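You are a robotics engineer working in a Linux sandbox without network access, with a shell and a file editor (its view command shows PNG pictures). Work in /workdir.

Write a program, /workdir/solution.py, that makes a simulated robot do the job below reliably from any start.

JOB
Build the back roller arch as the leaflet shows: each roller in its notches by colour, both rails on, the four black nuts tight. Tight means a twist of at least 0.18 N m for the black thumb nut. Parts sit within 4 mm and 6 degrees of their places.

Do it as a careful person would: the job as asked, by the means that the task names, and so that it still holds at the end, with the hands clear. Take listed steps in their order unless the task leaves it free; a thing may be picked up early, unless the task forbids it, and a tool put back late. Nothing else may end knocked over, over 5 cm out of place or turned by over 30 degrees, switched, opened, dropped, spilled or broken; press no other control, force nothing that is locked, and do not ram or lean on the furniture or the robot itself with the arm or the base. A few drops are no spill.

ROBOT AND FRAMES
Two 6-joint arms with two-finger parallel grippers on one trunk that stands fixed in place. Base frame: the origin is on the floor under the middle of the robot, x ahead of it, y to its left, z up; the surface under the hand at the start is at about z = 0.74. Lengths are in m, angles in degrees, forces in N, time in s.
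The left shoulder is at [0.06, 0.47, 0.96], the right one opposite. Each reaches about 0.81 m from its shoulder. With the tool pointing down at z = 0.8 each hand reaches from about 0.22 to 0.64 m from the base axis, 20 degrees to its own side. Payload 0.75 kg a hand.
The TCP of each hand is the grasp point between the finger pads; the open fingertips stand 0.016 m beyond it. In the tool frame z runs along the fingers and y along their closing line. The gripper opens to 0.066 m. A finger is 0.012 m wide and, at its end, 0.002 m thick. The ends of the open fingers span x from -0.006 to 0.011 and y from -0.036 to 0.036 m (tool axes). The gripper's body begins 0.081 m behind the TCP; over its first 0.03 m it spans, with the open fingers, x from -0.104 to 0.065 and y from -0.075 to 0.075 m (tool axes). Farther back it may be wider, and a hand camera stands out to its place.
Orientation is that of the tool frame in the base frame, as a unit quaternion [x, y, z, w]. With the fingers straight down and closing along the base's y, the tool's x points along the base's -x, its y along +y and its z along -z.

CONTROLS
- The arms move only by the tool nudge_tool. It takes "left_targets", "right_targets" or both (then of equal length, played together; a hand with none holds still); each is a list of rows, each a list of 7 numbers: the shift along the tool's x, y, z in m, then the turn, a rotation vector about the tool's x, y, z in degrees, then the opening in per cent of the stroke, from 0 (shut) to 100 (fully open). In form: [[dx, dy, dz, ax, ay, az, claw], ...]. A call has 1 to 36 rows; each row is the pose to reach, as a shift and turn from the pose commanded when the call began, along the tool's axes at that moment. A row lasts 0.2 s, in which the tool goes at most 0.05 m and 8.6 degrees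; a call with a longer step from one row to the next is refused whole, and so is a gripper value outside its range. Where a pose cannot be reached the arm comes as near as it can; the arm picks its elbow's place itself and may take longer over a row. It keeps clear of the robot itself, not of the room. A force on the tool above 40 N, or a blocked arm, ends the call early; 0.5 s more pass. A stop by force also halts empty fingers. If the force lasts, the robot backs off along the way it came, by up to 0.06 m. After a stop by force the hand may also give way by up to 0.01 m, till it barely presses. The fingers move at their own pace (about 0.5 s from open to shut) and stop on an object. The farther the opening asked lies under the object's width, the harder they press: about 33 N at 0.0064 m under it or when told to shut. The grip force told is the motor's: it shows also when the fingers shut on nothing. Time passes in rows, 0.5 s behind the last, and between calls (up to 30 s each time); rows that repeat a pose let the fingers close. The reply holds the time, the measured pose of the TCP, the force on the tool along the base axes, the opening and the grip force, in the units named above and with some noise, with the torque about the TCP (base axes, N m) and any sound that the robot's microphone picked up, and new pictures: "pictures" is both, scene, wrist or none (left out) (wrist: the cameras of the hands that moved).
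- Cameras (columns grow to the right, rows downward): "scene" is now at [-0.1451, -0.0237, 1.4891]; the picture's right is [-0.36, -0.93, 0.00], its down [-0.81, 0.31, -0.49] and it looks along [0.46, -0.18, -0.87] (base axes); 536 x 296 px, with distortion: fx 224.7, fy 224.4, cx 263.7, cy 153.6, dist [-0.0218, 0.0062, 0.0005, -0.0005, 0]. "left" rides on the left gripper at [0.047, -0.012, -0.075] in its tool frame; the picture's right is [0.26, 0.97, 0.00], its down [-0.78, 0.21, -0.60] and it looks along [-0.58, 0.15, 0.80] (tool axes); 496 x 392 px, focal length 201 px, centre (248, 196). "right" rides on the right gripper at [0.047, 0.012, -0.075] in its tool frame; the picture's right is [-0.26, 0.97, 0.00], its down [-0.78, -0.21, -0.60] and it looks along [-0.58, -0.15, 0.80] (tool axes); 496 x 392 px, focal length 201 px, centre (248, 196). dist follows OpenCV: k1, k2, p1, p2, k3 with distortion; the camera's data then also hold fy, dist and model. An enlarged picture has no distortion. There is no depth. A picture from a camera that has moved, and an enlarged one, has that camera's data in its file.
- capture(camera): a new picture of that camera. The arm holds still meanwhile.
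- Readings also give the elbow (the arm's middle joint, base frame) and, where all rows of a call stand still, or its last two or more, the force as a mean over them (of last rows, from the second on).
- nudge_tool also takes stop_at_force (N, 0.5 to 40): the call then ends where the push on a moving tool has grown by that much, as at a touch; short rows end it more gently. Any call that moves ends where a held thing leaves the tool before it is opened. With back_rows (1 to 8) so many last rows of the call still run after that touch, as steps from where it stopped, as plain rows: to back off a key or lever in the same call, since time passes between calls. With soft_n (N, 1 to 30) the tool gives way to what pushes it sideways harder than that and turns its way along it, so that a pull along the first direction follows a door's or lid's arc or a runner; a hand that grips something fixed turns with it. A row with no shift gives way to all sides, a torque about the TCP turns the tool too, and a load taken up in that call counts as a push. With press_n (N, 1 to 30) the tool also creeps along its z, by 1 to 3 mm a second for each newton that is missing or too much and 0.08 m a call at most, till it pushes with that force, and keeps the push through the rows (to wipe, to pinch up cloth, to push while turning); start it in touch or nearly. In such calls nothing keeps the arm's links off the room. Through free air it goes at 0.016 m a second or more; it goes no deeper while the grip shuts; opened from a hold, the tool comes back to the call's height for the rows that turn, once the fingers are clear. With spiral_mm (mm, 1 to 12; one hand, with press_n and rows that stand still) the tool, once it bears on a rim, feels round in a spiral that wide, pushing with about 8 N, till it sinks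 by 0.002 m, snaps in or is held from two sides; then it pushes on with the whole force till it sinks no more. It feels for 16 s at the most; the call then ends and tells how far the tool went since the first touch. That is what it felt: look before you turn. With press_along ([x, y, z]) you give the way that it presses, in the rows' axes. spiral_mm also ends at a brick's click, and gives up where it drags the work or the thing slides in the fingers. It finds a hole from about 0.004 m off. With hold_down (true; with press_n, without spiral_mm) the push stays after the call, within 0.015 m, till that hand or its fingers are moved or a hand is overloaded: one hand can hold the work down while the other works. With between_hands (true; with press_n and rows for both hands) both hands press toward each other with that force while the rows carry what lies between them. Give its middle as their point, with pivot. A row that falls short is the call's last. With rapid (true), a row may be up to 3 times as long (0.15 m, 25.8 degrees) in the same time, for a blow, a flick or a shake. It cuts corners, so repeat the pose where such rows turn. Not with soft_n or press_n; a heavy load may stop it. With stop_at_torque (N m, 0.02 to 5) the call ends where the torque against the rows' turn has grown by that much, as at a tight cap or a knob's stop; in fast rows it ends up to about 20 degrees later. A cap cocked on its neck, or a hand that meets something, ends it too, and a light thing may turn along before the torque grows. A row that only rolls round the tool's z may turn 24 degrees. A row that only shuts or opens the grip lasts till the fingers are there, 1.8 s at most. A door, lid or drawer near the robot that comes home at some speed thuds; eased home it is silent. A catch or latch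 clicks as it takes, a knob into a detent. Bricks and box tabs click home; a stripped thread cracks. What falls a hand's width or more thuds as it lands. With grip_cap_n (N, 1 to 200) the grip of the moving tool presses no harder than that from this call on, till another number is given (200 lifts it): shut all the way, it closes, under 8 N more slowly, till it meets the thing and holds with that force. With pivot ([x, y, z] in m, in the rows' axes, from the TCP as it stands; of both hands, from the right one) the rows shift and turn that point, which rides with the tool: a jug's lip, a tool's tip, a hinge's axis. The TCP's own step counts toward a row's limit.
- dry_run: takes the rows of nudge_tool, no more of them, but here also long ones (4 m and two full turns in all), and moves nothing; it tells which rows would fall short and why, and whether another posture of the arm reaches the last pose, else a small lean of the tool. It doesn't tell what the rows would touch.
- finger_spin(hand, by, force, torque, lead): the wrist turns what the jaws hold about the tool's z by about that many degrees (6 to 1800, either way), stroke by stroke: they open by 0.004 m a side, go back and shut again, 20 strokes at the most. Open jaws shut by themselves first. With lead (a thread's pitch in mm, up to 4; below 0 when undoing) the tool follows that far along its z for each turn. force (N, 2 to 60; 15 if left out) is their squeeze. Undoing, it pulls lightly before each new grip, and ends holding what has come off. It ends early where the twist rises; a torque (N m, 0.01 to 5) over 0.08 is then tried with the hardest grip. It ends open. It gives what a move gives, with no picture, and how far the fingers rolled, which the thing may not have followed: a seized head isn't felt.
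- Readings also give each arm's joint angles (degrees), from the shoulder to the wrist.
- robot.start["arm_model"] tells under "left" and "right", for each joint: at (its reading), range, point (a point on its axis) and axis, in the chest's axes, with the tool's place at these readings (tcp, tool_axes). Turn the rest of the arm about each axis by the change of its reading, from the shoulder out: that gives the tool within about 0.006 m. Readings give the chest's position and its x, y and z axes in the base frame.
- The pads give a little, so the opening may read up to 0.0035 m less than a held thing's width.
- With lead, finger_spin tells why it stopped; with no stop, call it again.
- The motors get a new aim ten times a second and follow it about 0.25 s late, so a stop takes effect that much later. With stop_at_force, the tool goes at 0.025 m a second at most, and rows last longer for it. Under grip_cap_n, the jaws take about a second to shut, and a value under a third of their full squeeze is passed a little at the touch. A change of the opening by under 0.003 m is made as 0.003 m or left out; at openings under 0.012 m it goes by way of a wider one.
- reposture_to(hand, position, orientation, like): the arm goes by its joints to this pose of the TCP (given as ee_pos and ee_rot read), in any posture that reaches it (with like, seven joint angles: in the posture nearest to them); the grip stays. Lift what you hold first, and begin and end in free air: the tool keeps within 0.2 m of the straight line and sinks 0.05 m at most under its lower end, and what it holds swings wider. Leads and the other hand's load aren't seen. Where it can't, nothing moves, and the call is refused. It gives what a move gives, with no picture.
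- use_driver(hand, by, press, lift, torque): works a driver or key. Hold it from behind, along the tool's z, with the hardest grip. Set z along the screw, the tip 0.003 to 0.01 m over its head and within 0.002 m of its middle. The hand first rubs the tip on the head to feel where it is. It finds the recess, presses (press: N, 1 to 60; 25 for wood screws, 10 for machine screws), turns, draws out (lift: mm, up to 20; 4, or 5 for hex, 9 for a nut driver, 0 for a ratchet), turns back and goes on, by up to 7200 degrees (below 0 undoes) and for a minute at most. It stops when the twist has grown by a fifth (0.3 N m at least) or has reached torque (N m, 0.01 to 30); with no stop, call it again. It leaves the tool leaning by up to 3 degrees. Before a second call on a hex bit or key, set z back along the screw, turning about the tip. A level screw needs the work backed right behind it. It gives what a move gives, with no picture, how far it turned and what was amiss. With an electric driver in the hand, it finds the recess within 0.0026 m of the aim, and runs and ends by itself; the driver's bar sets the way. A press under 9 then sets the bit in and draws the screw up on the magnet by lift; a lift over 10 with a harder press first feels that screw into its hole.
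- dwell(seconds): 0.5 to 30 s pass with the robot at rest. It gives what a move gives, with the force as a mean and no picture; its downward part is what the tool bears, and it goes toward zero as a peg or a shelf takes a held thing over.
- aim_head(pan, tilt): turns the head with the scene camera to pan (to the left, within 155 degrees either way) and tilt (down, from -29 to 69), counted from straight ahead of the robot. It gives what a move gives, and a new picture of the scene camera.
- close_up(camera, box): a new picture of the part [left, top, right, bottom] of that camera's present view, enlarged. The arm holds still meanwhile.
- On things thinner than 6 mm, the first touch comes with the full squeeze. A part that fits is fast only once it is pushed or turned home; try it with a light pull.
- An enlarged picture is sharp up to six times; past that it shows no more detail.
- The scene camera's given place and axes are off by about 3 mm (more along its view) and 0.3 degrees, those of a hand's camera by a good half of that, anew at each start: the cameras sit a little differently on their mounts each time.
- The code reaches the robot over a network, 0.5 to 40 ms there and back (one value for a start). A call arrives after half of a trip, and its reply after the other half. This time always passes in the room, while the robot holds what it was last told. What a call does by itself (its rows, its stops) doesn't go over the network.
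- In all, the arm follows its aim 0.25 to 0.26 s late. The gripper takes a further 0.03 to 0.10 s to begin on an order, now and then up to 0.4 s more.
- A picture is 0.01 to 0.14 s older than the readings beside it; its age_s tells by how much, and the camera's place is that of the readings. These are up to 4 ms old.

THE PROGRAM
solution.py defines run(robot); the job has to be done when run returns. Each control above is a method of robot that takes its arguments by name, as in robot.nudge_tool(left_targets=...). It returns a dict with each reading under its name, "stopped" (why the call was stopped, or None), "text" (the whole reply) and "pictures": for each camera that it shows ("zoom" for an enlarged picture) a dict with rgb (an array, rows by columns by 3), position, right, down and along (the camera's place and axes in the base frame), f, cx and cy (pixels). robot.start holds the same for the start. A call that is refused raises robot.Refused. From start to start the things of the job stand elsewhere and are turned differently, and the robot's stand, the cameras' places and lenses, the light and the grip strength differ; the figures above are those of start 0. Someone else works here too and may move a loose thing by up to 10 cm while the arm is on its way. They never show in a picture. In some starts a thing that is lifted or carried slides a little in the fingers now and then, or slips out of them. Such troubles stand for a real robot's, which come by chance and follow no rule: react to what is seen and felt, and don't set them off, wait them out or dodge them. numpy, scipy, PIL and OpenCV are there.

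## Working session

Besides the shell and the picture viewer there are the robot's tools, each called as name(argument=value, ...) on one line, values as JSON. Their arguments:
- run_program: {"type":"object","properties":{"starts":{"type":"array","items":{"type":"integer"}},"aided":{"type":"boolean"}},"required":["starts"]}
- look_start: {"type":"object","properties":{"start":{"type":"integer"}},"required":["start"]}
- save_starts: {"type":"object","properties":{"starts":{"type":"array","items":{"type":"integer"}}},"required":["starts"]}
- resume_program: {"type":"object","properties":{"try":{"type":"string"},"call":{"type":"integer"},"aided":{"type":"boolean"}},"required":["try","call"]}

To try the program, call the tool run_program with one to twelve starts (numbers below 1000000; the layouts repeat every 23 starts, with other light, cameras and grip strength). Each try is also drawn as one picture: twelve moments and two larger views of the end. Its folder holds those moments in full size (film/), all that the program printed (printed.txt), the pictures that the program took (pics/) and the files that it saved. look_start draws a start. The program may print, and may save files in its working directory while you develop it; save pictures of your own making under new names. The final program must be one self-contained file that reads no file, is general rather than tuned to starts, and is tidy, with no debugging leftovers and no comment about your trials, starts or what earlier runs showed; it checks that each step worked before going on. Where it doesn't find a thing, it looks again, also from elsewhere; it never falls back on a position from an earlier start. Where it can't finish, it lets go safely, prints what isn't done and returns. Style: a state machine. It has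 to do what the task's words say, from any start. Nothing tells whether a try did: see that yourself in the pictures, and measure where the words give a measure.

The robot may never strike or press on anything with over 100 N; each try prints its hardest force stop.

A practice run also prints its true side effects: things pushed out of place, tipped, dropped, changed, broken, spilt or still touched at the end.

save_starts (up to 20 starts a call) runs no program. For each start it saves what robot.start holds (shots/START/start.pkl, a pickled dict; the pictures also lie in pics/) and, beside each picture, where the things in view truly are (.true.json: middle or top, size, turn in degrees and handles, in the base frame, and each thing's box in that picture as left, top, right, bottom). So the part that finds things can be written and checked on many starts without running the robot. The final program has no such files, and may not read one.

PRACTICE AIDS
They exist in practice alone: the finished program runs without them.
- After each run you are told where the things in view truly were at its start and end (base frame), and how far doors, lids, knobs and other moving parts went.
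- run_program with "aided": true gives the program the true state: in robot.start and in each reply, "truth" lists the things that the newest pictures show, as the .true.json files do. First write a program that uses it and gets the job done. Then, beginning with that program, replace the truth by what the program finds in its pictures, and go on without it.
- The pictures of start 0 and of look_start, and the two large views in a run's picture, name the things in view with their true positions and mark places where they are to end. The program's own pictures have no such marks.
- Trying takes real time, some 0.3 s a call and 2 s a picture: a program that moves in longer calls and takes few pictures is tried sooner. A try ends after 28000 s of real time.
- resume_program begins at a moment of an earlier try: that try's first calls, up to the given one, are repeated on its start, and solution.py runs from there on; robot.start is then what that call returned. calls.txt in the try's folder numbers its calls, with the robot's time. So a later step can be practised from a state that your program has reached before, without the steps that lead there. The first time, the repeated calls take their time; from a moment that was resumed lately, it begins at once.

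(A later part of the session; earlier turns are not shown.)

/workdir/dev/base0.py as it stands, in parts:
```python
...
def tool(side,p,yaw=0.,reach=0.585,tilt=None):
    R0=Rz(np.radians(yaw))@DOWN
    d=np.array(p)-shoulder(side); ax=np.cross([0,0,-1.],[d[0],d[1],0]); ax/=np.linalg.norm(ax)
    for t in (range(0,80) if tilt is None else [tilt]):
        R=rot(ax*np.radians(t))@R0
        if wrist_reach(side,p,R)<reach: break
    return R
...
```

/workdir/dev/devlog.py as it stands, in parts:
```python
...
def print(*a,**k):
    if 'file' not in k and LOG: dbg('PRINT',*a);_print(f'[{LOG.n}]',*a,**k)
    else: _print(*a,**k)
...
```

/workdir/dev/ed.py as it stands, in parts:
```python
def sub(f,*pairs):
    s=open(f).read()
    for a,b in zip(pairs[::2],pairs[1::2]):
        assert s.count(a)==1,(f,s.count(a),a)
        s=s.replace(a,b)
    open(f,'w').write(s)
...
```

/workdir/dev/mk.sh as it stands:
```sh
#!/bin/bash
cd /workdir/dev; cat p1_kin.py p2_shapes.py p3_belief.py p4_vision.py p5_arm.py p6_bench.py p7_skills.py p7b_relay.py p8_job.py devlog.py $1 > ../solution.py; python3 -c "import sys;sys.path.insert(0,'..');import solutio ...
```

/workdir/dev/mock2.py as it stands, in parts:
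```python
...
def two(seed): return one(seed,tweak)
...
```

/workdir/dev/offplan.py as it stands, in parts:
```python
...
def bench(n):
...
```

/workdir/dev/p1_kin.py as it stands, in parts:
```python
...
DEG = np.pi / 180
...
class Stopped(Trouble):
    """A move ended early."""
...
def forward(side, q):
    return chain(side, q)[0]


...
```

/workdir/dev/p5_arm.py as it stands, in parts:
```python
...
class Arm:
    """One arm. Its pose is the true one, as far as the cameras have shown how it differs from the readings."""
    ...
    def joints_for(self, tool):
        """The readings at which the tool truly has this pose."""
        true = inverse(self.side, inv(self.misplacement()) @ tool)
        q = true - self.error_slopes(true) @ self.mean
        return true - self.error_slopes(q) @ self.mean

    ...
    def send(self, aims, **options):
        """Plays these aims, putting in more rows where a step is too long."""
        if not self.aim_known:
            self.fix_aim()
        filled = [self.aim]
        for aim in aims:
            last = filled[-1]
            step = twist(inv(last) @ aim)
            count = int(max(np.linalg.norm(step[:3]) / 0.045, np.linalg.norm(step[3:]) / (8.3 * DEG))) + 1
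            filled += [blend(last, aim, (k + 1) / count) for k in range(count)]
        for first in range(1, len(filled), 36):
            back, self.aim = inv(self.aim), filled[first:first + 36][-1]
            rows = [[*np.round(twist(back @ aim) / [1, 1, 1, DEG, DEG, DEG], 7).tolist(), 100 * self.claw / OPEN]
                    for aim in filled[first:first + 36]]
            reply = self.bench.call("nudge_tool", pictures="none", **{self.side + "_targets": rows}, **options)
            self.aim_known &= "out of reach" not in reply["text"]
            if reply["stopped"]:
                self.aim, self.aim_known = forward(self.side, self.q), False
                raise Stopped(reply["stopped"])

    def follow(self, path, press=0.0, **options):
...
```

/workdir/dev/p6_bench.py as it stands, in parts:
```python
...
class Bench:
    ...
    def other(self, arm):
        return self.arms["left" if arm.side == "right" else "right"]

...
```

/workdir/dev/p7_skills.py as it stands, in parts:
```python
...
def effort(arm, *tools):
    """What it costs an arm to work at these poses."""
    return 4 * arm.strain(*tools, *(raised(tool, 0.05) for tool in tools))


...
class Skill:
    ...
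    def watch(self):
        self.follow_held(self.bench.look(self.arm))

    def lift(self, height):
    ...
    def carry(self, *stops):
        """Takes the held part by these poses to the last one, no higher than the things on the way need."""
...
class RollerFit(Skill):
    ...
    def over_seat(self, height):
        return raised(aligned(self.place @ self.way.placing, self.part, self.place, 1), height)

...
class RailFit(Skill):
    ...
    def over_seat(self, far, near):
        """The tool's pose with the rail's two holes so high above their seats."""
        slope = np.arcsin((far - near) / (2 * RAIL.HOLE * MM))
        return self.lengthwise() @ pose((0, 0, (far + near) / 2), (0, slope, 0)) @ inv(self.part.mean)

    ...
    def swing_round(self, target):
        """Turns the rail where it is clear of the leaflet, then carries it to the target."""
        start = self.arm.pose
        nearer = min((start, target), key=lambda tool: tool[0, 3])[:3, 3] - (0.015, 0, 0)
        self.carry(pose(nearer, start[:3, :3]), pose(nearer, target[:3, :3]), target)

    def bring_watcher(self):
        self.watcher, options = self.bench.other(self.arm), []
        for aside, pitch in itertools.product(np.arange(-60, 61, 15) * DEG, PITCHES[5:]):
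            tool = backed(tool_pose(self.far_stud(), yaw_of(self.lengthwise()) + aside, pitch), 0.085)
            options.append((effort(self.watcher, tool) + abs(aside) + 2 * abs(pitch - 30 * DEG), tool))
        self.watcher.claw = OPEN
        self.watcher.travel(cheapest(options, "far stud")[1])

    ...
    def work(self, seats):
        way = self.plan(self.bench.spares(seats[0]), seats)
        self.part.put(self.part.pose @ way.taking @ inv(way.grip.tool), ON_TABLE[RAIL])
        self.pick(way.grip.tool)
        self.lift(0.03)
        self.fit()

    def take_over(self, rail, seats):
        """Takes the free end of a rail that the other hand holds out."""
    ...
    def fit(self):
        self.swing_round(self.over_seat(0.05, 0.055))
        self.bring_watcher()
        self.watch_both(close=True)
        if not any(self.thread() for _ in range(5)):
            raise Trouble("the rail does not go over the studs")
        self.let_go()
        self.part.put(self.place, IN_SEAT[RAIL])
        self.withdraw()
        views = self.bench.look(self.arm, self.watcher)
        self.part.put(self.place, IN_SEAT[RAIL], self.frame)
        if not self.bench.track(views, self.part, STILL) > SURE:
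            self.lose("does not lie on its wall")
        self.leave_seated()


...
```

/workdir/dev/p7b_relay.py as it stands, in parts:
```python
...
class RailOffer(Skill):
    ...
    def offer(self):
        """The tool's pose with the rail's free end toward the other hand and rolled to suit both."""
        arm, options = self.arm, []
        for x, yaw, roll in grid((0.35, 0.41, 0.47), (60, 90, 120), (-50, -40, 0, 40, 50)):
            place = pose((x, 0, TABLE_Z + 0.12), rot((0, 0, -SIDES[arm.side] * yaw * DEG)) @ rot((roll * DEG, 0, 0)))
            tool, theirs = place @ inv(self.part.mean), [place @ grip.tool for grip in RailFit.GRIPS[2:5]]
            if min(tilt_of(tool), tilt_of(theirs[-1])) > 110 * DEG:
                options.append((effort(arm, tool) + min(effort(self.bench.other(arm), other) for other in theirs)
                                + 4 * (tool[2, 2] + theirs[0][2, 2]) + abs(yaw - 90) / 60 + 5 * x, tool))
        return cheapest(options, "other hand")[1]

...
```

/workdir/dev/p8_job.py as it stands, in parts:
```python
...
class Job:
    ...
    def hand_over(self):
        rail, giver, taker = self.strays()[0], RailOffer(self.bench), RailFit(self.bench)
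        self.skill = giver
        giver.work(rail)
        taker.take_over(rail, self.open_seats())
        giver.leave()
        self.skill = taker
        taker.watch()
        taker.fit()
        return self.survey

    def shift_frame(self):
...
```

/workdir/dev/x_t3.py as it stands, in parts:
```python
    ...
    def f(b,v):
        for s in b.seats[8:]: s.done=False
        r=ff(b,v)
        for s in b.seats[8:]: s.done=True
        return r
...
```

```bash
cd /workdir/dev; cat p1_kin.py; cat mock.py mock2.py ed.py
```

```text
"""Builds the back roller arch: six rollers by colour, two keeper rails, four thumb nuts.

Poses are 4x4 matrices in the base frame; lengths are in m and angles in rad.
"""
import functools
import itertools
from collections import Counter, namedtuple

import cv2
import numpy as np
from scipy.optimize import linear_sum_assignment
from scipy.spatial import ConvexHull
from scipy.spatial.transform import Rotation

DEG = np.pi / 180
MM = 1e-3
SIDES = {"left": 1.0, "right": -1.0}
TABLE_Z = 0.74
RANDOM = np.random.default_rng(0)


class Trouble(Exception):
    """A step did not work out."""


class Stopped(Trouble):
    """A move ended early."""


def cheapest(options, what):
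    """The option whose first item, its cost, is the least."""
    best = min(options, key=lambda option: option[0], default=[np.inf])
    if not np.isfinite(best[0]):
        raise Trouble(f"no way to reach the {what}")
    return best


# ---------------------------------------------------------------- poses

def rot(vector):
    return cv2.Rodrigues(np.asarray(vector, float))[0]


def rotvec(matrix):
    return Rotation.from_matrix(matrix).as_rotvec()


def pose(position=(0, 0, 0), turn=(0, 0, 0)):
    """A pose from a position and a rotation vector or matrix."""
    out = np.eye(4)
    out[:3, 3] = position
    out[:3, :3] = turn if np.ndim(turn) == 2 else rot(turn)
    return out


HALF_TURN = pose(turn=(0, 0, np.pi))


def flat(x, y, yaw, z=TABLE_Z):
    return pose((x, y, z), (0, 0, yaw))


def inv(t):
    return pose(-t[:3, :3].T @ t[:3, 3], t[:3, :3].T)


def apply(t, points):
    return np.asarray(points) @ t[:3, :3].T + t[:3, 3]


def shifted(t, shift):
    """The pose moved along the base axes."""
    return pose(shift) @ t


def raised(t, height):
    return shifted(t, (0, 0, height))


def backed(tool, way):
    return tool @ pose((0, 0, -way))


def turned(t, point, angle):
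    """The pose turned about the upright through a point."""
    return pose(point, (0, 0, angle)) @ pose(np.negative(point)) @ t


def twist(t):
    """Shift and rotation vector of a pose, as six numbers."""
    return np.r_[t[:3, 3], rotvec(t[:3, :3])]


def untwist(six):
    return pose(six[:3], six[3:])


def adjoint(t):
    """Takes a small twist in the pose's own axes to the same twist in the base frame."""
    r = t[:3, :3]
    return np.block([[r, np.cross(t[:3, 3], r.T).T], [np.zeros((3, 3)), r]])


def blend(a, b, share):
    return a @ untwist(twist(inv(a) @ b) * share)


def yaw_of(t):
    return np.arctan2(t[1, 0], t[0, 0])


def wrap(angle, period=2 * np.pi):
    return (angle + period / 2) % period - period / 2


def unit(v):
    v = np.asarray(v, float)
    return v / (np.linalg.norm(v, axis=-1, keepdims=True) + 1e-12)


def tilt_of(t):
    return np.arccos(np.clip(t[2, 2], -1, 1))


def apart(a, b):
    return np.linalg.norm(a[:3, 3] - b[:3, 3])


# ---------------------------------------------------------------- kinematics

ELBOW = np.array([0.05955, 0.0, 0.3])
UPPER_ARM, FOREARM, HAND = np.linalg.norm(ELBOW), 0.3, 0.1998
ELBOW_SET = np.arctan2(ELBOW[0], ELBOW[2])
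JOINT_LOW = np.array([-170, -100, 24, -110, 12, -170]) * DEG
JOINT_HIGH = np.array([170, 68.5, 165, 110, 118, 170]) * DEG
JOINT_SLACK = np.array([4, 1, 6, 25, 7, 4]) * DEG  # how far a move may pass the limits that plans keep to
DOWN = np.diag([-1.0, 1.0, -1.0])


def shoulder(side):
    return np.array([0.06, 0.47 * SIDES[side], 0.96])


def chain(side, q):
    """The tool's pose and the six joints' axes and places at joint angles q."""
    s = -SIDES[side]
    swung = rot((0, 0, s * q[0]))
    upper = swung @ rot((0, q[1], 0))
    fore = upper @ rot((0, q[2], 0))
    rolled = fore @ rot((0, 0, s * q[3]))
    hand = rolled @ rot((0, q[4], 0)) @ rot((0, 0, s * q[5]))
    elbow = shoulder(side) + upper @ ELBOW
    wrist = elbow + FOREARM * fore[:, 2]
    axes = np.array([s * swung[:, 2], swung[:, 1], swung[:, 1], s * fore[:, 2], rolled[:, 1], s * hand[:, 2]])
    places = np.array([shoulder(side), shoulder(side), elbow, wrist, wrist, wrist])
    return pose(wrist + HAND * hand[:, 2], hand), axes, places


def forward(side, q):
    return chain(side, q)[0]


def inverse(side, tool):
    """Joint angles (elbow up) for a tool pose, or for the nearest one if the arm is too short."""
    s = -SIDES[side]
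    x, y, z = tool[:3, 3] - HAND * tool[:3, 2] - shoulder(side)
    cosine = (x * x + y * y + z * z - UPPER_ARM ** 2 - FOREARM ** 2) / (2 * UPPER_ARM * FOREARM)
    cosine = np.clip(cosine, -1, np.cos(10 * DEG))
    bend, turn = np.arccos(cosine), np.arctan2(y, x)
    lean = np.arctan2(np.hypot(x, y), z) - np.arctan2(FOREARM * np.sin(bend), UPPER_ARM + FOREARM * cosine)
    m = (rot((0, 0, turn)) @ rot((0, lean + bend, 0))).T @ tool[:3, :3]
    return np.array([s * turn, lean - ELBOW_SET, bend + ELBOW_SET, s * np.arctan2(m[1, 2], m[0, 2]),
                     np.arccos(np.clip(m[2, 2], -1, 1)), s * np.arctan2(m[2, 1], -m[2, 0])])


def levers(side, q):
    """For each joint, the levers of weights at the elbow, the wrist and the TCP."""
    tool, axes, places = chain(side, q)
    arms = np.array([places[2], places[3], tool[:3, 3]])[None] - places[:, None]
    out = (np.cross(arms, (0, 0, -1.0)) * axes[:, None]).sum(-1)
    out[3:, 0] = 0
    return out


def read_joints(side, reply):
    """The joint angles, made finer than their readings with the places of the elbow and the TCP."""
    q = np.delete(reply[side + "_joint angles"], 2) * DEG
    tool, axes, places = chain(side, q)
    told = Rotation.from_quat(reply[side + "_ee_rot"]).as_matrix()
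    at_elbow = np.cross(axes, places[2] - places).T * [1, 1, 0, 0, 0, 0]
    slopes = np.vstack([np.cross(axes, tool[:3, 3] - places).T * 6, at_elbow * 6, axes.T * 0.7, np.eye(6)])
    misses = np.r_[(reply[side + "_ee_pos"] - tool[:3, 3]) * 6, (reply[side + "_elbow"] - places[2]) * 6,
                   rotvec(told @ tool[:3, :3].T) * 0.7, np.zeros(6)]
    return q + np.linalg.lstsq(slopes, misses, rcond=None)[0]
"""kinematic mock: perfect vision and following; random joint offsets"""
import sys,traceback
from offplan import *
class Lg: n=0;t=0;notes=[('track',0,'',1.,np.zeros(6),'')]
S.LOG=Lg
OUT=[];CUR={}
def dbg(*a):
    if a[0] in('Skill.plan',):
        nm=''.join(x[0] for x in a[1].split()[:-1])+a[1].split()[-1][:2]
        sk=type(CUR['job'].skill).__name__
        if 'Relay' in sk: OUT.append(f'RELAY:{nm}{a[2][0].upper()}{a[4]:.0f}({a[8]},{a[9]})')
        elif a[4]>(12 if 'near rail' in a[1] else 3.6) : OUT.append(f'{nm}{a[2][0].upper()}{a[4]:.0f}g{a[6]}({a[8]},{a[9]}{","+str(a[10]) if a[10] else ""})')
    elif a[0]=='EndDraw.work': OUT.append(f'D{a[1][0]}{a[2][0]:.0f}/{a[2][5]:.0f}')
    elif a[0]=='stroke' and a[4]<110: OUT.append(f'span{a[4]:.0f}')
S.dbg=S.say=dbg
def pr(*a,**k):
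    if 'Trouble' in a[0]:
        tb=traceback.extract_tb(a[1].__traceback__);OUT.append('T['+'>'.join(f.name for f in tb if f.name not in('g','run','assemble','work'))+']')
    else: OUT.append(a[0][:40])
S.print=pr
def check(arm,path):
    b=arm.bench;worst=(1,'')
    for q in path:
        t=arm.pose_at(q)
        c=b.clearance(apply(t,GRIPPER_BODY))
        if c<worst[0]: worst=(c,'body')
        pts=apply(t,np.vstack([GRIPPER_BODY,fingers(round(arm.claw or arm.gap,3)).probes[::5]]))
        c=-b.intrusion(pts[len(GRIPPER_BODY):],getattr(CUR['job'].skill,'part',None))+.004
        if c<worst[0]: worst=(c,'finger')
        for p in b.parts[1:]:
            if p.parent is arm: pts=np.vstack([pts,apply(t@p.mean,p.shape.corners)])
        o=b.other(arm);c=-Hand(OPEN,True).depths(apply(inv(o.pose),pts)).max()-.005
        if c<worst[0]: worst=(c,'other')
        near=(np.abs(pts[:,1]-CUR['yc'])<.2)
        if near.any():
            c=(CUR['lx']+(pts[near,2]-TABLE_Z)*.25-pts[near,0]).min()
            if c<worst[0]: worst=(c,'leaflet')
    if worst[0]<0: OUT.append(f'!{worst[1]}{worst[0]*1000:.0f}@'+'>'.join(f.name for f in traceback.extract_stack()[-6:-2] if f.name not in('g','run','assemble','work')))
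def follow(arm,path,press=0.,**o):
    check(arm,path[::2] if 'stop_at_torque' not in o else path[::6])
    q0=np.array([arm.q]+list(path))
    if np.abs(np.diff(q0,axis=0)).max()>25*DEG: OUT.append('!jump')
    arm.q=path[-1]
    if 'stop_at_torque' in o and CUR['job'].skill.miss()[2]<.0005: raise Stopped('torque')
Arm.follow=follow
def settle(arm,target,*a): arm.q=arm.reach(target)
Arm.settle=settle
def set_claw(arm,opening,*a,**k):
    arm.claw=float(np.clip(opening,0,OPEN));arm.gap=arm.claw or np.mean(CUR['job'].skill.grip.width)
Arm.set_claw=set_claw
Bench.track=lambda *a:.8
Bench.hand_view=lambda *a:None
Bench.review=lambda *a:None
Bench.aim_head=Bench.scene_view=lambda *a:None
NutFit.twist=lambda s:.4
_pick=Skill.pick
def pick(s,t):
    _pick(s,t)
    if s.part.shape is not FRAME: s.part.mean=PINCH@untwist(CUR['rng'].normal(size=6)*[.001,0,.001,0,.03,0])@inv(PINCH)@s.part.mean
Skill.pick=pick
def one(seed,tweak=None):
    n=seed%23;OUT.clear();b=bench(n);rng=CUR['rng']=np.random.default_rng(seed)
    for a in b.arms.values(): a.mean[:6]=rng.normal(size=6)*np.array([.5,.5,.7,2.5,2,2.5])*DEG
    CUR['yc']=b.frame.pose[1,3];CUR['lx']=LEAF[n]
    j=Job.__new__(Job);S_B=S.Bench;S.Bench=lambda r:b;j.__init__(b.robot);S.Bench=S_B;b.robot.Refused=ZeroDivisionError;CUR['job']=j
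    if tweak: tweak(b,rng)
    t0=time.process_time()
    try: j.run()
    except Exception: OUT.append(traceback.format_exc()[-400:])
    return f'{seed} '+' '.join(OUT).replace('The arch is built.','OK')+f' {time.process_time()-t0:.0f}s'
LEAF={n:[t for t in things(n) if 'rest' in t['name']][0]['centre'][0]+.39 for n in range(23)}
if __name__=='__main__':
    from multiprocessing import Pool
    for l in Pool(2).imap(one,eval(sys.argv[1])): _=sys.stdout.write(l+'\n')
from mock import *
import mock
Skill.holds=lambda s:True
def tweak(b,rng):
    for seat in b.seats[:6]:
        p=b.spares(seat)[0];p.put(b.frame.pose@seat.place,IN_SEAT[ROLLER],b.frame);seat.part,seat.done=p,True
    b.frame.mean=shifted(b.frame.mean,(0.5-b.frame.mean[0,3],0,0))
    r=b.rails[rng.integers(2)]
    for _ in range(1000):
        pl=pose((rng.uniform(.33,.68),b.frame.pose[1,3]+rng.uniform(-.28,.28),TABLE_Z+.008),rot((0,0,rng.uniform(0,6.3)))@rot((np.pi/2,0,0)))
        pts=apply(pl,RAIL.corners)
        if b.intrusion(pts,r)<-.002 and .3<pts[:,0].min() and pts[:,0].max()<CUR['lx']-.01 and np.abs(apply(inv(b.frame.pose),pts)[:,:2]/(.18,.064)).max(1).min()>1: break
    r.mean=pl;OUT.append(f'{pl[0,3]:.2f},{pl[1,3]:.2f},{yaw_of(pl)/DEG:.0f}')
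    for s in b.seats[8:]: s.done=True;s.part=b.nuts[0]
    b.follow_frame=lambda v:.8
_w=RailOffer.pick
def _pk(s,t):
    OUT.append(f'{s.arm.side[0]}:g{[g is s.grip for g in s.GRIPS].index(True)} lean{np.linalg.norm(twist(inv(t)@s.grip.tool)[3:])/DEG:.0f} tilt{180-tilt_of(s.part.pose@t)/DEG:.0f} cl{s.bench.clash(s.part.pose@t,s.grip.opening,s.part):.0f}');_w(s,t)
RailOffer.pick=_pk
_o=RailOffer.offer
def _of(s):
    t=_o(s);p=t@s.part.mean;OUT.append(f'of({p[0,3]:.2f},{yaw_of(p)/DEG:.0f},{tilt_of(p)/DEG:.0f}) turn{(s.arm.heading(t)-s.arm.heading(s.arm.pose))/DEG:.0f}');return t
RailOffer.offer=_of
def dbg(*a):
    if a[0]=='Skill.plan' and 'rail' in a[1]: OUT.append(f'{a[2][0].upper()}{a[4]:.0f}g{a[6]}({a[8]},{a[9]})')
S.dbg=dbg
def two(seed): return one(seed,tweak)
if __name__=='__main__':
    from multiprocessing import Pool
    for l in Pool(2).imap(two,eval(sys.argv[1])): _=sys.stdout.write(l.replace(chr(10),' ')[:200]+'\n')
def sub(f,*pairs):
    s=open(f).read()
    for a,b in zip(pairs[::2],pairs[1::2]):
        assert s.count(a)==1,(f,s.count(a),a)
        s=s.replace(a,b)
    open(f,'w').write(s)
def between(f,a,b,new):
    s=open(f).read();assert s.count(a)==1,(f,s.count(a),a);i=s.index(a);j=s.index(b,i+1) if b else len(s)
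    open(f,'w').write(s[:i]+new+s[j:])
```

```bash
cd /workdir/dev; mkdir -p old/v34; cp p*.py devlog.py old/v34/; cat > edit12.py <<'EOF'
from ed import *
sub('p7_skills.py',
'''        self.lift(0.03)
        self.fit()
''','''        self.lift(0.03)
        self.swing_round(self.over_seat(0.05, 0.055))
        self.fit()
''',
'''        self.swing_round(self.over_seat(0.05, 0.055))
        self.bring_watcher()
''','''        self.bring_watcher()
''')
sub('p8_job.py','''        taker.watch()
        taker.fit()
''','''        taker.watch()
        taker.carry(taker.over_seat(0.05, 0.055))
        taker.fit()
''')
sub('p7b_relay.py','''        arm, options = self.arm, []
''','''        arm, taker, options = self.arm, self.bench.other(self.arm), []
''',
'''                options.append((effort(arm, tool) + min(effort(self.bench.other(arm), other) for other in theirs)
                                + 4 * (tool[2, 2] + theirs[0][2, 2]) + abs(yaw - 90) / 60 + 5 * x, tool))
''','''                taking = min(effort(taker, other) + 2 * max(0, abs(taker.joints_for(other)[5]) - 120 * DEG) for other in theirs)
                options.append((effort(arm, tool) + taking + 4 * (tool[2, 2] + theirs[0][2, 2]) + abs(yaw - 90) / 60 + 5 * x, tool))
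''')
sub('p5_arm.py','''            self.aim_known &= "out of reach" not in reply["text"]
            if reply["stopped"]:
                self.aim, self.aim_known = forward(self.side, self.q), False
                raise Stopped(reply["stopped"])
''','''            if reply["stopped"] or "out of reach" in reply["text"]:
                self.aim, self.aim_known = forward(self.side, self.q), False
                raise Stopped(reply["stopped"] or "a pose is out of reach")
''')
EOF
python3 edit12.py; ./mk.sh; export OMP_NUM_THREADS=1; time python3 mock2.py "range(30)"
```

```text
0 0.63,-0.09,108 l:g14 lean0 tilt46 cl1 of(0.47,-120,50) turn-82 R2g4(55,26) R10g0(6,6) OK 1s
1 0.64,-0.12,99 r:g1 lean15 tilt15 cl0 of(0.35,90,50) turn-8 L2g4(55,26) L11g0(6,6) OK 1s
2 0.64,0.05,115 l:g12 lean0 tilt16 cl0 of(0.35,-90,40) turn-35 R2g4(46,26) L10g0(6,6) OK 1s
3 0.54,-0.18,65 r:g16 lean0 tilt1 cl0 of(0.35,90,50) turn28 L2g4(55,26) R10g0(6,6) OK 1s
4 0.61,0.15,133 l:g26 lean0 tilt1 cl0 of(0.35,-90,50) turn-48 R2g4(55,26) L11g0(6,6) OK 1s
5 0.67,0.26,-55 l:g1 lean0 tilt1 cl0 of(0.35,-90,50) turn-35 R3g1(51,11) R10g0(6,6) OK 1s
6 0.60,-0.26,75 r:g16 lean0 tilt1 cl0 of(0.35,90,50) turn20 L2g4(55,26) L10g0(6,6) OK 1s
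7 0.54,-0.33,13 r:g1 lean0 tilt1 cl0 of(0.35,90,50) turn78 L3g5(56,31) L10g0(6,6) OK 1s
8 0.39,0.05,-102 r:g11 lean0 tilt1 cl0 of(0.35,90,50) turn12 L6g2(52,16) R10g0(6,6) OK 1s
9 0.62,0.14,-77 l:g1 lean0 tilt1 cl0 of(0.35,-90,50) turn-13 R3g2(52,16) !jump L11g1(11,11) OK 1s
10 0.37,-0.16,-83 l:g1 lean0 tilt1 cl0 of(0.35,-90,50) turn-6 R3g2(52,16) L10g0(6,6) OK 1s
11 0.40,0.10,78 l:g26 lean0 tilt1 cl0 of(0.35,-90,50) turn7 R2g4(55,26) R11g0(6,6) OK 1s
12 0.63,-0.02,-78 l:g3 lean0 tilt31 cl1 of(0.35,-90,40) turn12 R3g2(43,16) R10g0(6,6) OK 1s
13 0.48,0.16,148 l:g11 lean0 tilt1 cl0 of(0.35,-90,50) turn-60 R2g4(55,26) L11g0(6,6) OK 1s
14 0.59,0.25,-86 l:g1 lean0 tilt1 cl0 of(0.35,-90,50) turn-5 R5g2(52,16) !jump R10g0(6,6) OK 1s
15 0.64,-0.09,84 r:g2 lean0 tilt16 cl0 of(0.35,90,50) turn15 L2g4(55,26) L10g0(6,6) OK 1s
16 0.35,0.25,-94 r:g12 lean0 tilt16 cl0 of(0.35,90,40) turn-5 L3g2(43,16) R10g0(6,6) OK 1s
17 0.62,-0.18,-155 r:g11 lean0 tilt1 cl0 of(0.35,90,50) turn63 L3g2(52,16) L10g0(6,6) OK 1s
18 0.61,-0.24,-28 r:g1 lean0 tilt1 cl0 of(0.35,90,50) turn119 L2g4(55,26) L10g0(6,6) OK 1s
19 0.63,0.17,155 l:g11 lean0 tilt1 cl2 of(0.35,-90,50) turn-66 R2g4(55,26) L11g0(6,6) OK 1s
20 0.65,-0.16,52 r:g1 lean0 tilt1 cl0 of(0.35,90,50) turn40 L10g4(55,26) T[plan>cheapest] l:g20 lean0 tilt8 cl0 of(0.35,-90,0) turn-92 R2g4(26,26) OK 2s
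21 0.40,0.07,-108 r:g11 lean0 tilt1 cl0 of(0.35,90,50) turn17 L11g1(51,11) L4g4(26,26) OK 2s
22 0.45,-0.29,-72 r:g11 lean0 tilt1 cl0 of(0.35,90,50) turn-18 L11g2(52,16) R2g0(6,6) OK 2s
23 0.59,-0.38,-124 r:g11 lean0 tilt1 cl0 of(0.35,90,50) turn35 L7g3(53,21) !jump R10g0(6,6) OK 1s
24 0.58,-0.28,78 r:g1 lean0 tilt1 cl0 of(0.35,90,50) turn15 L2g4(55,26) R10g0(6,6) OK 2s
25 0.59,-0.25,30 r:g16 lean0 tilt1 cl0 of(0.35,90,50) turn63 L10g4(55,26) R2g0(6,6) OK 1s
26 0.52,0.19,122 l:g26 lean0 tilt1 cl0 of(0.35,-90,50) turn-38 R2g4(55,26) R10g0(6,6) OK 1s
27 0.66,-0.12,-94 r:g11 lean15 tilt15 cl0 of(0.35,90,50) turn3 L11g2(52,16) R2g0(6,6) OK 1s
28 0.67,-0.19,122 r:g26 lean30 tilt30 cl4 of(0.35,90,50) turn145 L4g2(52,16) !jump L10g0(6,6) OK 1s
29 0.63,0.06,67 r:g3 lean0 tilt31 cl7 !finger-3@pick>grasp>go !finger-3@pick>grasp>go !finger-2@hand_over>lift>go of(0.41,120,50) turn75 L2g4(55,26) L10g0(6,6) OK 1s
real	0m21.296s
user	0m40.310s
sys	0m0.232s
```

```bash
cd /workdir/dev; export OMP_NUM_THREADS=1; time python3 mock.py "range(23)" | cut -c1-220
```

```text
0 Dl485/97 OK 20s
1 Dl483/98 OK 20s
2 Dl534/100 fraL5g5(31,31) flnuL6g7(36,36,110) span90 OK 19s
3 Dl519/96 Dr504/91 OK 19s
4 Dl486/97 OK 20s
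5 Dr522/80 Dl505/86 T[start>plan>cheapest] T[start>plan>cheapest] T[start>plan>cheapest] T[start>plan>cheapest] T[start>plan>cheapest] T[start>plan>cheapest] T[start>plan>cheapest] T[start>plan>cheapest] T[start>plan>che
6 Dl516/95 Dr506/91 OK 20s
7 Dl513/98 T[start>plan>cheapest] RELAY:nuR5(41,41) OK 26s
8 Dl478/98 OK 20s
9 lbroR6g3(17,17) ltroL5g3(17,44) Dr556/88 Dl540/94 span70 OK 20s
10 Dl512/93 OK 20s
11 Dl479/99 flnuL4g7(36,36,120) OK 19s
12 Dl503/103 OK 20s
13 Dl515/93 Dr506/90 OK 20s
14 Dl517/97 Dr504/92 T[start>plan>cheapest] RELAY:nuL5(41,41) OK 26s
15 Dl517/96 Dr505/92 OK 21s
16 Dl509/92 OK 20s
17 rbroR7g5(16,38) Dl550/94 Dr534/89 frnuR4g8(41,41,110) span80 OK 20s
18 Dl515/88 Dr503/84 OK 20s
19 Dr534/82 Dl515/89 T[start>plan>cheapest] RELAY:nuL7(41,41) OK 25s
20 Dr529/83 Dl520/86 T[start>plan>cheapest] RELAY:nuL5(41,41) OK 25s
21 Dl489/100 fraR4g0(6,6) OK 21s
22 Dl490/97 OK 20s
real	4m14.774s
user	8m0.085s
sys	0m6.650s
```

```bash
cd /workdir/dev; export OMP_NUM_THREADS=1; python3 mock.py "[5]" | cut -c1-1220; cat devlog.py | sed -n 1,113p
```

```text
5 Dr522/80 Dl505/86 T[start>plan>cheapest] T[start>plan>cheapest] T[start>plan>cheapest] T[start>plan>cheapest] T[start>plan>cheapest] T[start>plan>cheapest] T[start>plan>cheapest] T[start>plan>cheapest] T[start>plan>cheapest] Not done: near right nut 26s


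# ---------------------------------------------------------------- DEV ONLY
import pickle, time, traceback
np.set_printoptions(precision=2, suppress=True, linewidth=200)
class Log:
    def __init__(s,robot):
        s.robot=robot; s.start=robot.start; s.Refused=robot.Refused; s.log=[('start',{},s.strip(robot.start))]; s.n=0; s.notes=[]; s.last=robot.start; s.t=0
    def strip(s,r):
        r=dict(r); r['pictures']={c:{k:(v if k!='rgb' else cv2.imencode('.png',v)[1]) for k,v in p.items()} for c,p in (r.get('pictures') or {}).items()}; return r
    def __getattr__(s,name):
        def f(**kw):
            r=getattr(s.robot,name)(**kw);r['_pic']=s.n+1;[p.__setitem__('n',s.n+1) for p in (r.get('pictures') or {}).values()]; s.n+=1; s.last=r; s.t=r.get('t',s.t)
            if r.get('stopped'): dbg('   !! stopped',s.n,r['stopped'])
            s.log.append((name,kw,s.strip(r))); return r
        return f
    def save(s): pickle.dump(s.log,open('log.pkl','wb')); pickle.dump(s.notes,open('notes.pkl','wb'))
LOG=None
def say(*a): print(f'[{LOG.n} t{LOG.t:.0f}]',*[f'{x:.2f}' if isinstance(x,float) else x for x in a])
def truth(name,r=None): return [t for t in (r or LOG.last).get('truth',[]) if name in t['name']]
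def mmdeg(T): return twist(T)/[MM,MM,MM,DEG,DEG,DEG]
_obs=Bench.observe
def _observe(self,view,part):
    before=inv(view.camera.pose)@part.pose
    fit=_obs(self,view,part)
    if fit.count:
        px,_,_,_,sh=fit.project(fit.pose)
        LOG.notes.append(('fit',view.n,part.name,fit.quality,fit.count,px[sh].astype(np.float32),mmdeg(inv(before)@fit.pose),np.sqrt(np.diag(fit.cov))/[MM,MM,MM,DEG,DEG,DEG],fit.pose,fit.points[sh].astype(np.float32),fit.tint))
    return fit
Bench.observe=_observe
_vi=View.__init__
def _vinit(self,picture,*a):
    self.n=picture.get('n',0);_vi(self,picture,*a)
View.__init__=_vinit
_tr=Bench.track
def _track(self,views,part,*shifts):
    p0=part.pose;q=_tr(self,views,part,*shifts)
    LOG.notes.append(('track',views[-1].n,part.name,q,mmdeg(inv(p0)@part.pose),'held' if isinstance(part.parent,Arm) else 'seated' if part.parent else 'loose'))
    return q
Bench.track=_track
DBG=None
def dbg(*a):
    global DBG
    if DBG is None: DBG=open('dbg.txt','w')
    print(f'[{LOG.n} t{LOG.t:.0f}]',*[f'{x:.2f}' if isinstance(x,float) else str(x).replace('\n','') for x in a],file=DBG,flush=True)
say=dbg
def wrapm(cls,name,show):
    f=getattr(cls,name)
    def g(self,*a,**k):
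        r=f(self,*a,**k);dbg(cls.__name__+'.'+name,*show(self,r,*a));return r
    setattr(cls,name,g)
_print=print
def print(*a,**k):
    if 'file' not in k and LOG: dbg('PRINT',*a);_print(f'[{LOG.n}]',*a,**k)
    else: _print(*a,**k)
lastq=lambda n=2:np.array([x[3] for x in LOG.notes if x[0]=='track'][-n:])
wrapm(Bench,'look_from_head',lambda s,r:['missing',[p.name for p in s.parts if not p.found]])
wrapm(Bench,'look_from_above',lambda s,r,*a:[a,'missing',[p.name for p in s.parts if not p.found]])
wrapm(FrameShift,'best_place',lambda s,r:[mmdeg(s.frame.pose),None if r is None else mmdeg(r)])
wrapm(EndDraw,'work',lambda s,r:[s.arm.side,mmdeg(s.frame.pose),[round(s.wanted(a)*1000) for a in s.bench.arms.values()]])
wrapm(FrameShift,'work',lambda s,r:[mmdeg(s.frame.pose)])
wrapm(Skill,'sight',lambda s,r:[s.part.name,lastq()])
wrapm(Skill,'pick',lambda s,r,*a:[s.part.name,s.arm.side,s.arm.gap*1000,s.part.pose[:3,3]*1000])
wrapm(Skill,'follow_held',lambda s,r,*a:[lastq(),'in hand',(inv(PINCH)@s.part.mean@s.grip.tool@PINCH)[:3,3]*1000 if isinstance(s,RailFit) else (inv(PINCH)@s.part.mean)[:3,3]*1000,'d',[x for x in LOG.notes if x[0]=='track'][-1][4].round(1),
   'miss',(s.axle_misses() if isinstance(s,RollerFit) else s.hole_misses() if isinstance(s,RailFit) else s.miss() if isinstance(s,NutFit) else np.zeros(1)).ravel().round(4)*1000])
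def lean(t): return round(180-tilt_of(t)/DEG)
def wayinfo(s,w): return [w.seat.name,w.arm.side,'cost',float(w.cost),'grip',[g is w.grip for g in s.GRIPS].index(True),'lean',lean(w.part.pose@w.taking),lean(w.placing if not isinstance(w.placing,tuple) else w.placing[0]),round(w.placing[1]/DEG) if isinstance(w.placing,tuple) else '']
wrapm(Skill,'plan',lambda s,r,*a:wayinfo(s,r))
wrapm(NutFit,'regrip',lambda s,r,*a:[lastq(),s.miss()*1000,'off',mmdeg(inv(r)@s.arm.pose).round(1),s.arm.gap*1000,'frame',mmdeg(s.frame.pose)[[0,1,5]].round(1)])
_ls=Skill.leave_seated
def _leave(s):
    dbg('SEATED',s.seat.name,lastq(),mmdeg(inv(s.place)@s.part.pose).round(1));_ls(s)
Skill.leave_seated=_leave
def main(robot): Job(robot).run();print('t',LOG.t,'cpu',round(time.process_time()))
def run(robot):
    global LOG
    LOG=robot=Log(robot)
    try: main(robot)
    except Exception: traceback.print_exc(file=__import__('sys').stdout)
    finally: robot.save()
wrapm(Bench,'inspect',lambda s,r,p,pt:[p.name,pt*1000,p.found,mmdeg(p.pose).round(),'tilt',round(tilt_of(p.pose)/DEG)])
_finds=Bench.finds
def _f(s,view,part,count,tumbled):
    if tumbled and hasattr(LOG,'log') and LOG.__class__.__name__=='Log':
        st=dict(arms={k:(a.mean.copy(),a.q.copy(),a.gap,a.base.mean,a.camera.mean) for k,a in s.arms.items()},cov=s.belief.cov.astype(np.float64).copy(),head=s.head.mean,sc=s.scene_camera.mean,
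                parts=[(p.found,p.pose,p.parent is s.frame) for p in s.parts],part=s.parts.index(part),cam=next((k for k,a in s.arms.items() if a.camera is view.camera),'scene'),n=view.n)
        LOG.notes.append(('state',view.n,st))
    r=_finds(s,view,part,count,tumbled)
    if tumbled: dbg('finds',view.n,part.name,[(round(float(f.quality),2),(f.place[:3,3]*1000).round().astype(int).tolist(),round(tilt_of(f.place)/DEG)) for f in r[:4]])
    return r
Bench.finds=_f
import io,base64,zlib
SHAPES=dict(FRAME=FRAME,ROLLER=ROLLER,RAIL=RAIL,NUT=NUT)
def freeze(job):
    class P(pickle.Pickler):
        def persistent_id(s,o):
            if o is job.robot: return 'robot'
            if isinstance(o,Shape): return next(k for k,v in SHAPES.items() if v is o)
            if isinstance(o,type) and globals().get(o.__name__) is o and o.__name__ not in('Counter',): return 'class '+o.__name__
    f=io.BytesIO();d=dict(job.__dict__,skill=None);ov=job.bench.__dict__.pop('overview',None);P(f).dump(d);job.bench.overview=ov
    return zlib.compress(f.getvalue())
def thaw(robot,blob):
    class U(pickle.Unpickler):
        def persistent_load(s,k): return robot if k=='robot' else globals()[k[6:]] if k.startswith('class ') else SHAPES[k]
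    job=Job(robot) if 0 else Job.__new__(Job);job.__dict__=U(io.BytesIO(zlib.decompress(blob))).load()
    return job
_decide=Job.decide
def _dec(s):
    if isinstance(LOG,Log):
        try: LOG.notes.append(('job',LOG.n,freeze(s)))
        except Exception as e: dbg('freeze failed',e)
    return _decide(s)
Job.decide=_dec
```

```bash
cd /workdir/dev; export OMP_NUM_THREADS=1; python3 -c "
from offplan import *
b=bench(5);print([(p.name,p.found) for p in b.parts])
"; cat > q21.py <<'EOF'
from mock2 import *
import mock
_f=Arm.follow
def fol(arm,path,press=0.,**o):
    q0=np.array([arm.q]+list(path))
    if np.abs(np.diff(q0,axis=0)).max()>25*DEG:
        sys.stdout.write(' '.join(f.name for f in traceback.extract_stack()[-8:-1])+'\n'+str((q0/DEG).round().astype(int))+'\n')
    _f(arm,path,press,**o)
Arm.follow=fol
for s in (9,14,23,28): sys.stdout.write(two(s)+'\n')
EOF
python3 q21.py
```

```text
[('frame', True), ('beige roller', True), ('teal roller', True), ('black roller', True), ('beige roller', True), ('teal roller', True), ('black roller', True), ('rail', True), ('rail', True), ('nut', True), ('nut', True), ('nut', True), ('nut', False)]
<module> two one run hand_over carry go_by
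[[ 64  13 132 -98  38  53]
 [ 63  12 132 -97  36  51]
 [ 59  11 131 -95  31  47]
 [ 54  11 130 -88  25  37]
 [ 49  10 127 -75  20  21]
 [ 44  11 125 -50  17  -6]
 [ 39  12 121 -22  19 -37]
 [ 35  13 117  -3  23 -58]
 [ 31  16 113   7  28 -69]
 [ 28  18 107  13  35 -76]
 [ 25  21 102  16  42 -80]
 [ 22  24  95  18  49 -82]
 [ 19  28  88  18  56 -84]
 [ 17  33  81  19  64 -84]
 [ 16  36  75  19  69 -85]
 [ 15  37  72  19  72 -84]
 [ 15  39  73  20  69 -85]
 [ 15  41  74  20  66 -86]]
9 0.62,0.14,-77 l:g1 lean0 tilt1 cl0 of(0.35,-90,50) turn-13 R3g2(52,16) !jump L11g1(11,11) OK 1s
<module> two one run hand_over carry go_by
[[ 64  12 131 -98  29  58]
 [ 63  12 130 -97  26  56]
 [ 60  12 128 -93  22  50]
 [ 55  13 125 -83  16  37]
 [ 51  14 121 -66  12  18]
 [ 47  15 116 -43  11  -8]
 [ 44  17 111 -21  14 -32]
 [ 41  20 105  -6  18 -48]
 [ 38  23  99   3  25 -58]
 [ 36  26  92   8  32 -64]
 [ 33  30  84  11  39 -68]
 [ 31  35  75  13  47 -70]
 [ 30  40  65  15  56 -71]
 [ 28  47  52  16  66 -71]
 [ 27  53  41  17  74 -71]
 [ 26  57  33  17  79 -70]
 [ 26  58  36  17  75 -71]
 [ 26  58  38  17  73 -72]]
14 0.59,0.25,-86 l:g1 lean0 tilt1 cl0 of(0.35,-90,50) turn-5 R5g2(52,16) !jump R10g0(6,6) OK 1s
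<module> two one run hand_over carry go_by
[[  62   12  135 -108   30   73]
 [  61   12  133 -106   28   70]
 [  59   12  130 -100   24   64]
 [  56   14  125  -87   19   50]
 [  54   16  119  -66   16   29]
 [  51   18  114  -41   16    4]
 [  49   21  107  -20   19  -16]
 [  47   24  100   -6   24  -29]
 [  46   27   93    2   30  -37]
 [  44   31   85    8   37  -41]
 [  43   36   76   12   45  -43]
 [  41   41   66   15   53  -44]
 [  40   48   53   17   63  -43]
 [  39   54   41   18   70  -42]
 [  39   58   34   19   75  -41]
 [  39   59   34   19   73  -42]
 [  39   61   34   19   71  -42]]
23 0.59,-0.38,-124 r:g11 lean0 tilt1 cl0 of(0.35,90,50) turn35 L7g3(53,21) !jump R10g0(6,6) OK 2s
<module> two one run hand_over carry go_by
[[ 65  13 132 -99  33  54]
 [ 63  12 131 -98  31  51]
 [ 60  12 129 -94  27  46]
 [ 55  13 126 -85  21  33]
 [ 51  14 122 -68  16  13]
 [ 47  15 118 -43  15 -15]
 [ 44  17 113 -20  18 -40]
 [ 40  20 107  -5  23 -56]
 [ 37  23 101   4  29 -66]
 [ 35  26  94   9  36 -72]
 [ 32  30  86  12  44 -76]
 [ 30  35  77  14  52 -78]
 [ 29  40  67  15  61 -79]
 [ 27  47  54  16  71 -80]
 [ 26  53  43  16  79 -79]
 [ 25  57  35  17  84 -79]
 [ 25  57  38  17  80 -79]
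 [ 25  58  40  17  78 -80]]
28 0.67,-0.19,122 r:g26 lean30 tilt30 cl4 of(0.35,90,50) turn145 L4g2(52,16) !jump L10g0(6,6) OK 1s
```

```bash
cd /workdir/dev; ./mk.sh; wc ../solution.py
```

```text
  2314  12997 111322 ../solution.py
```

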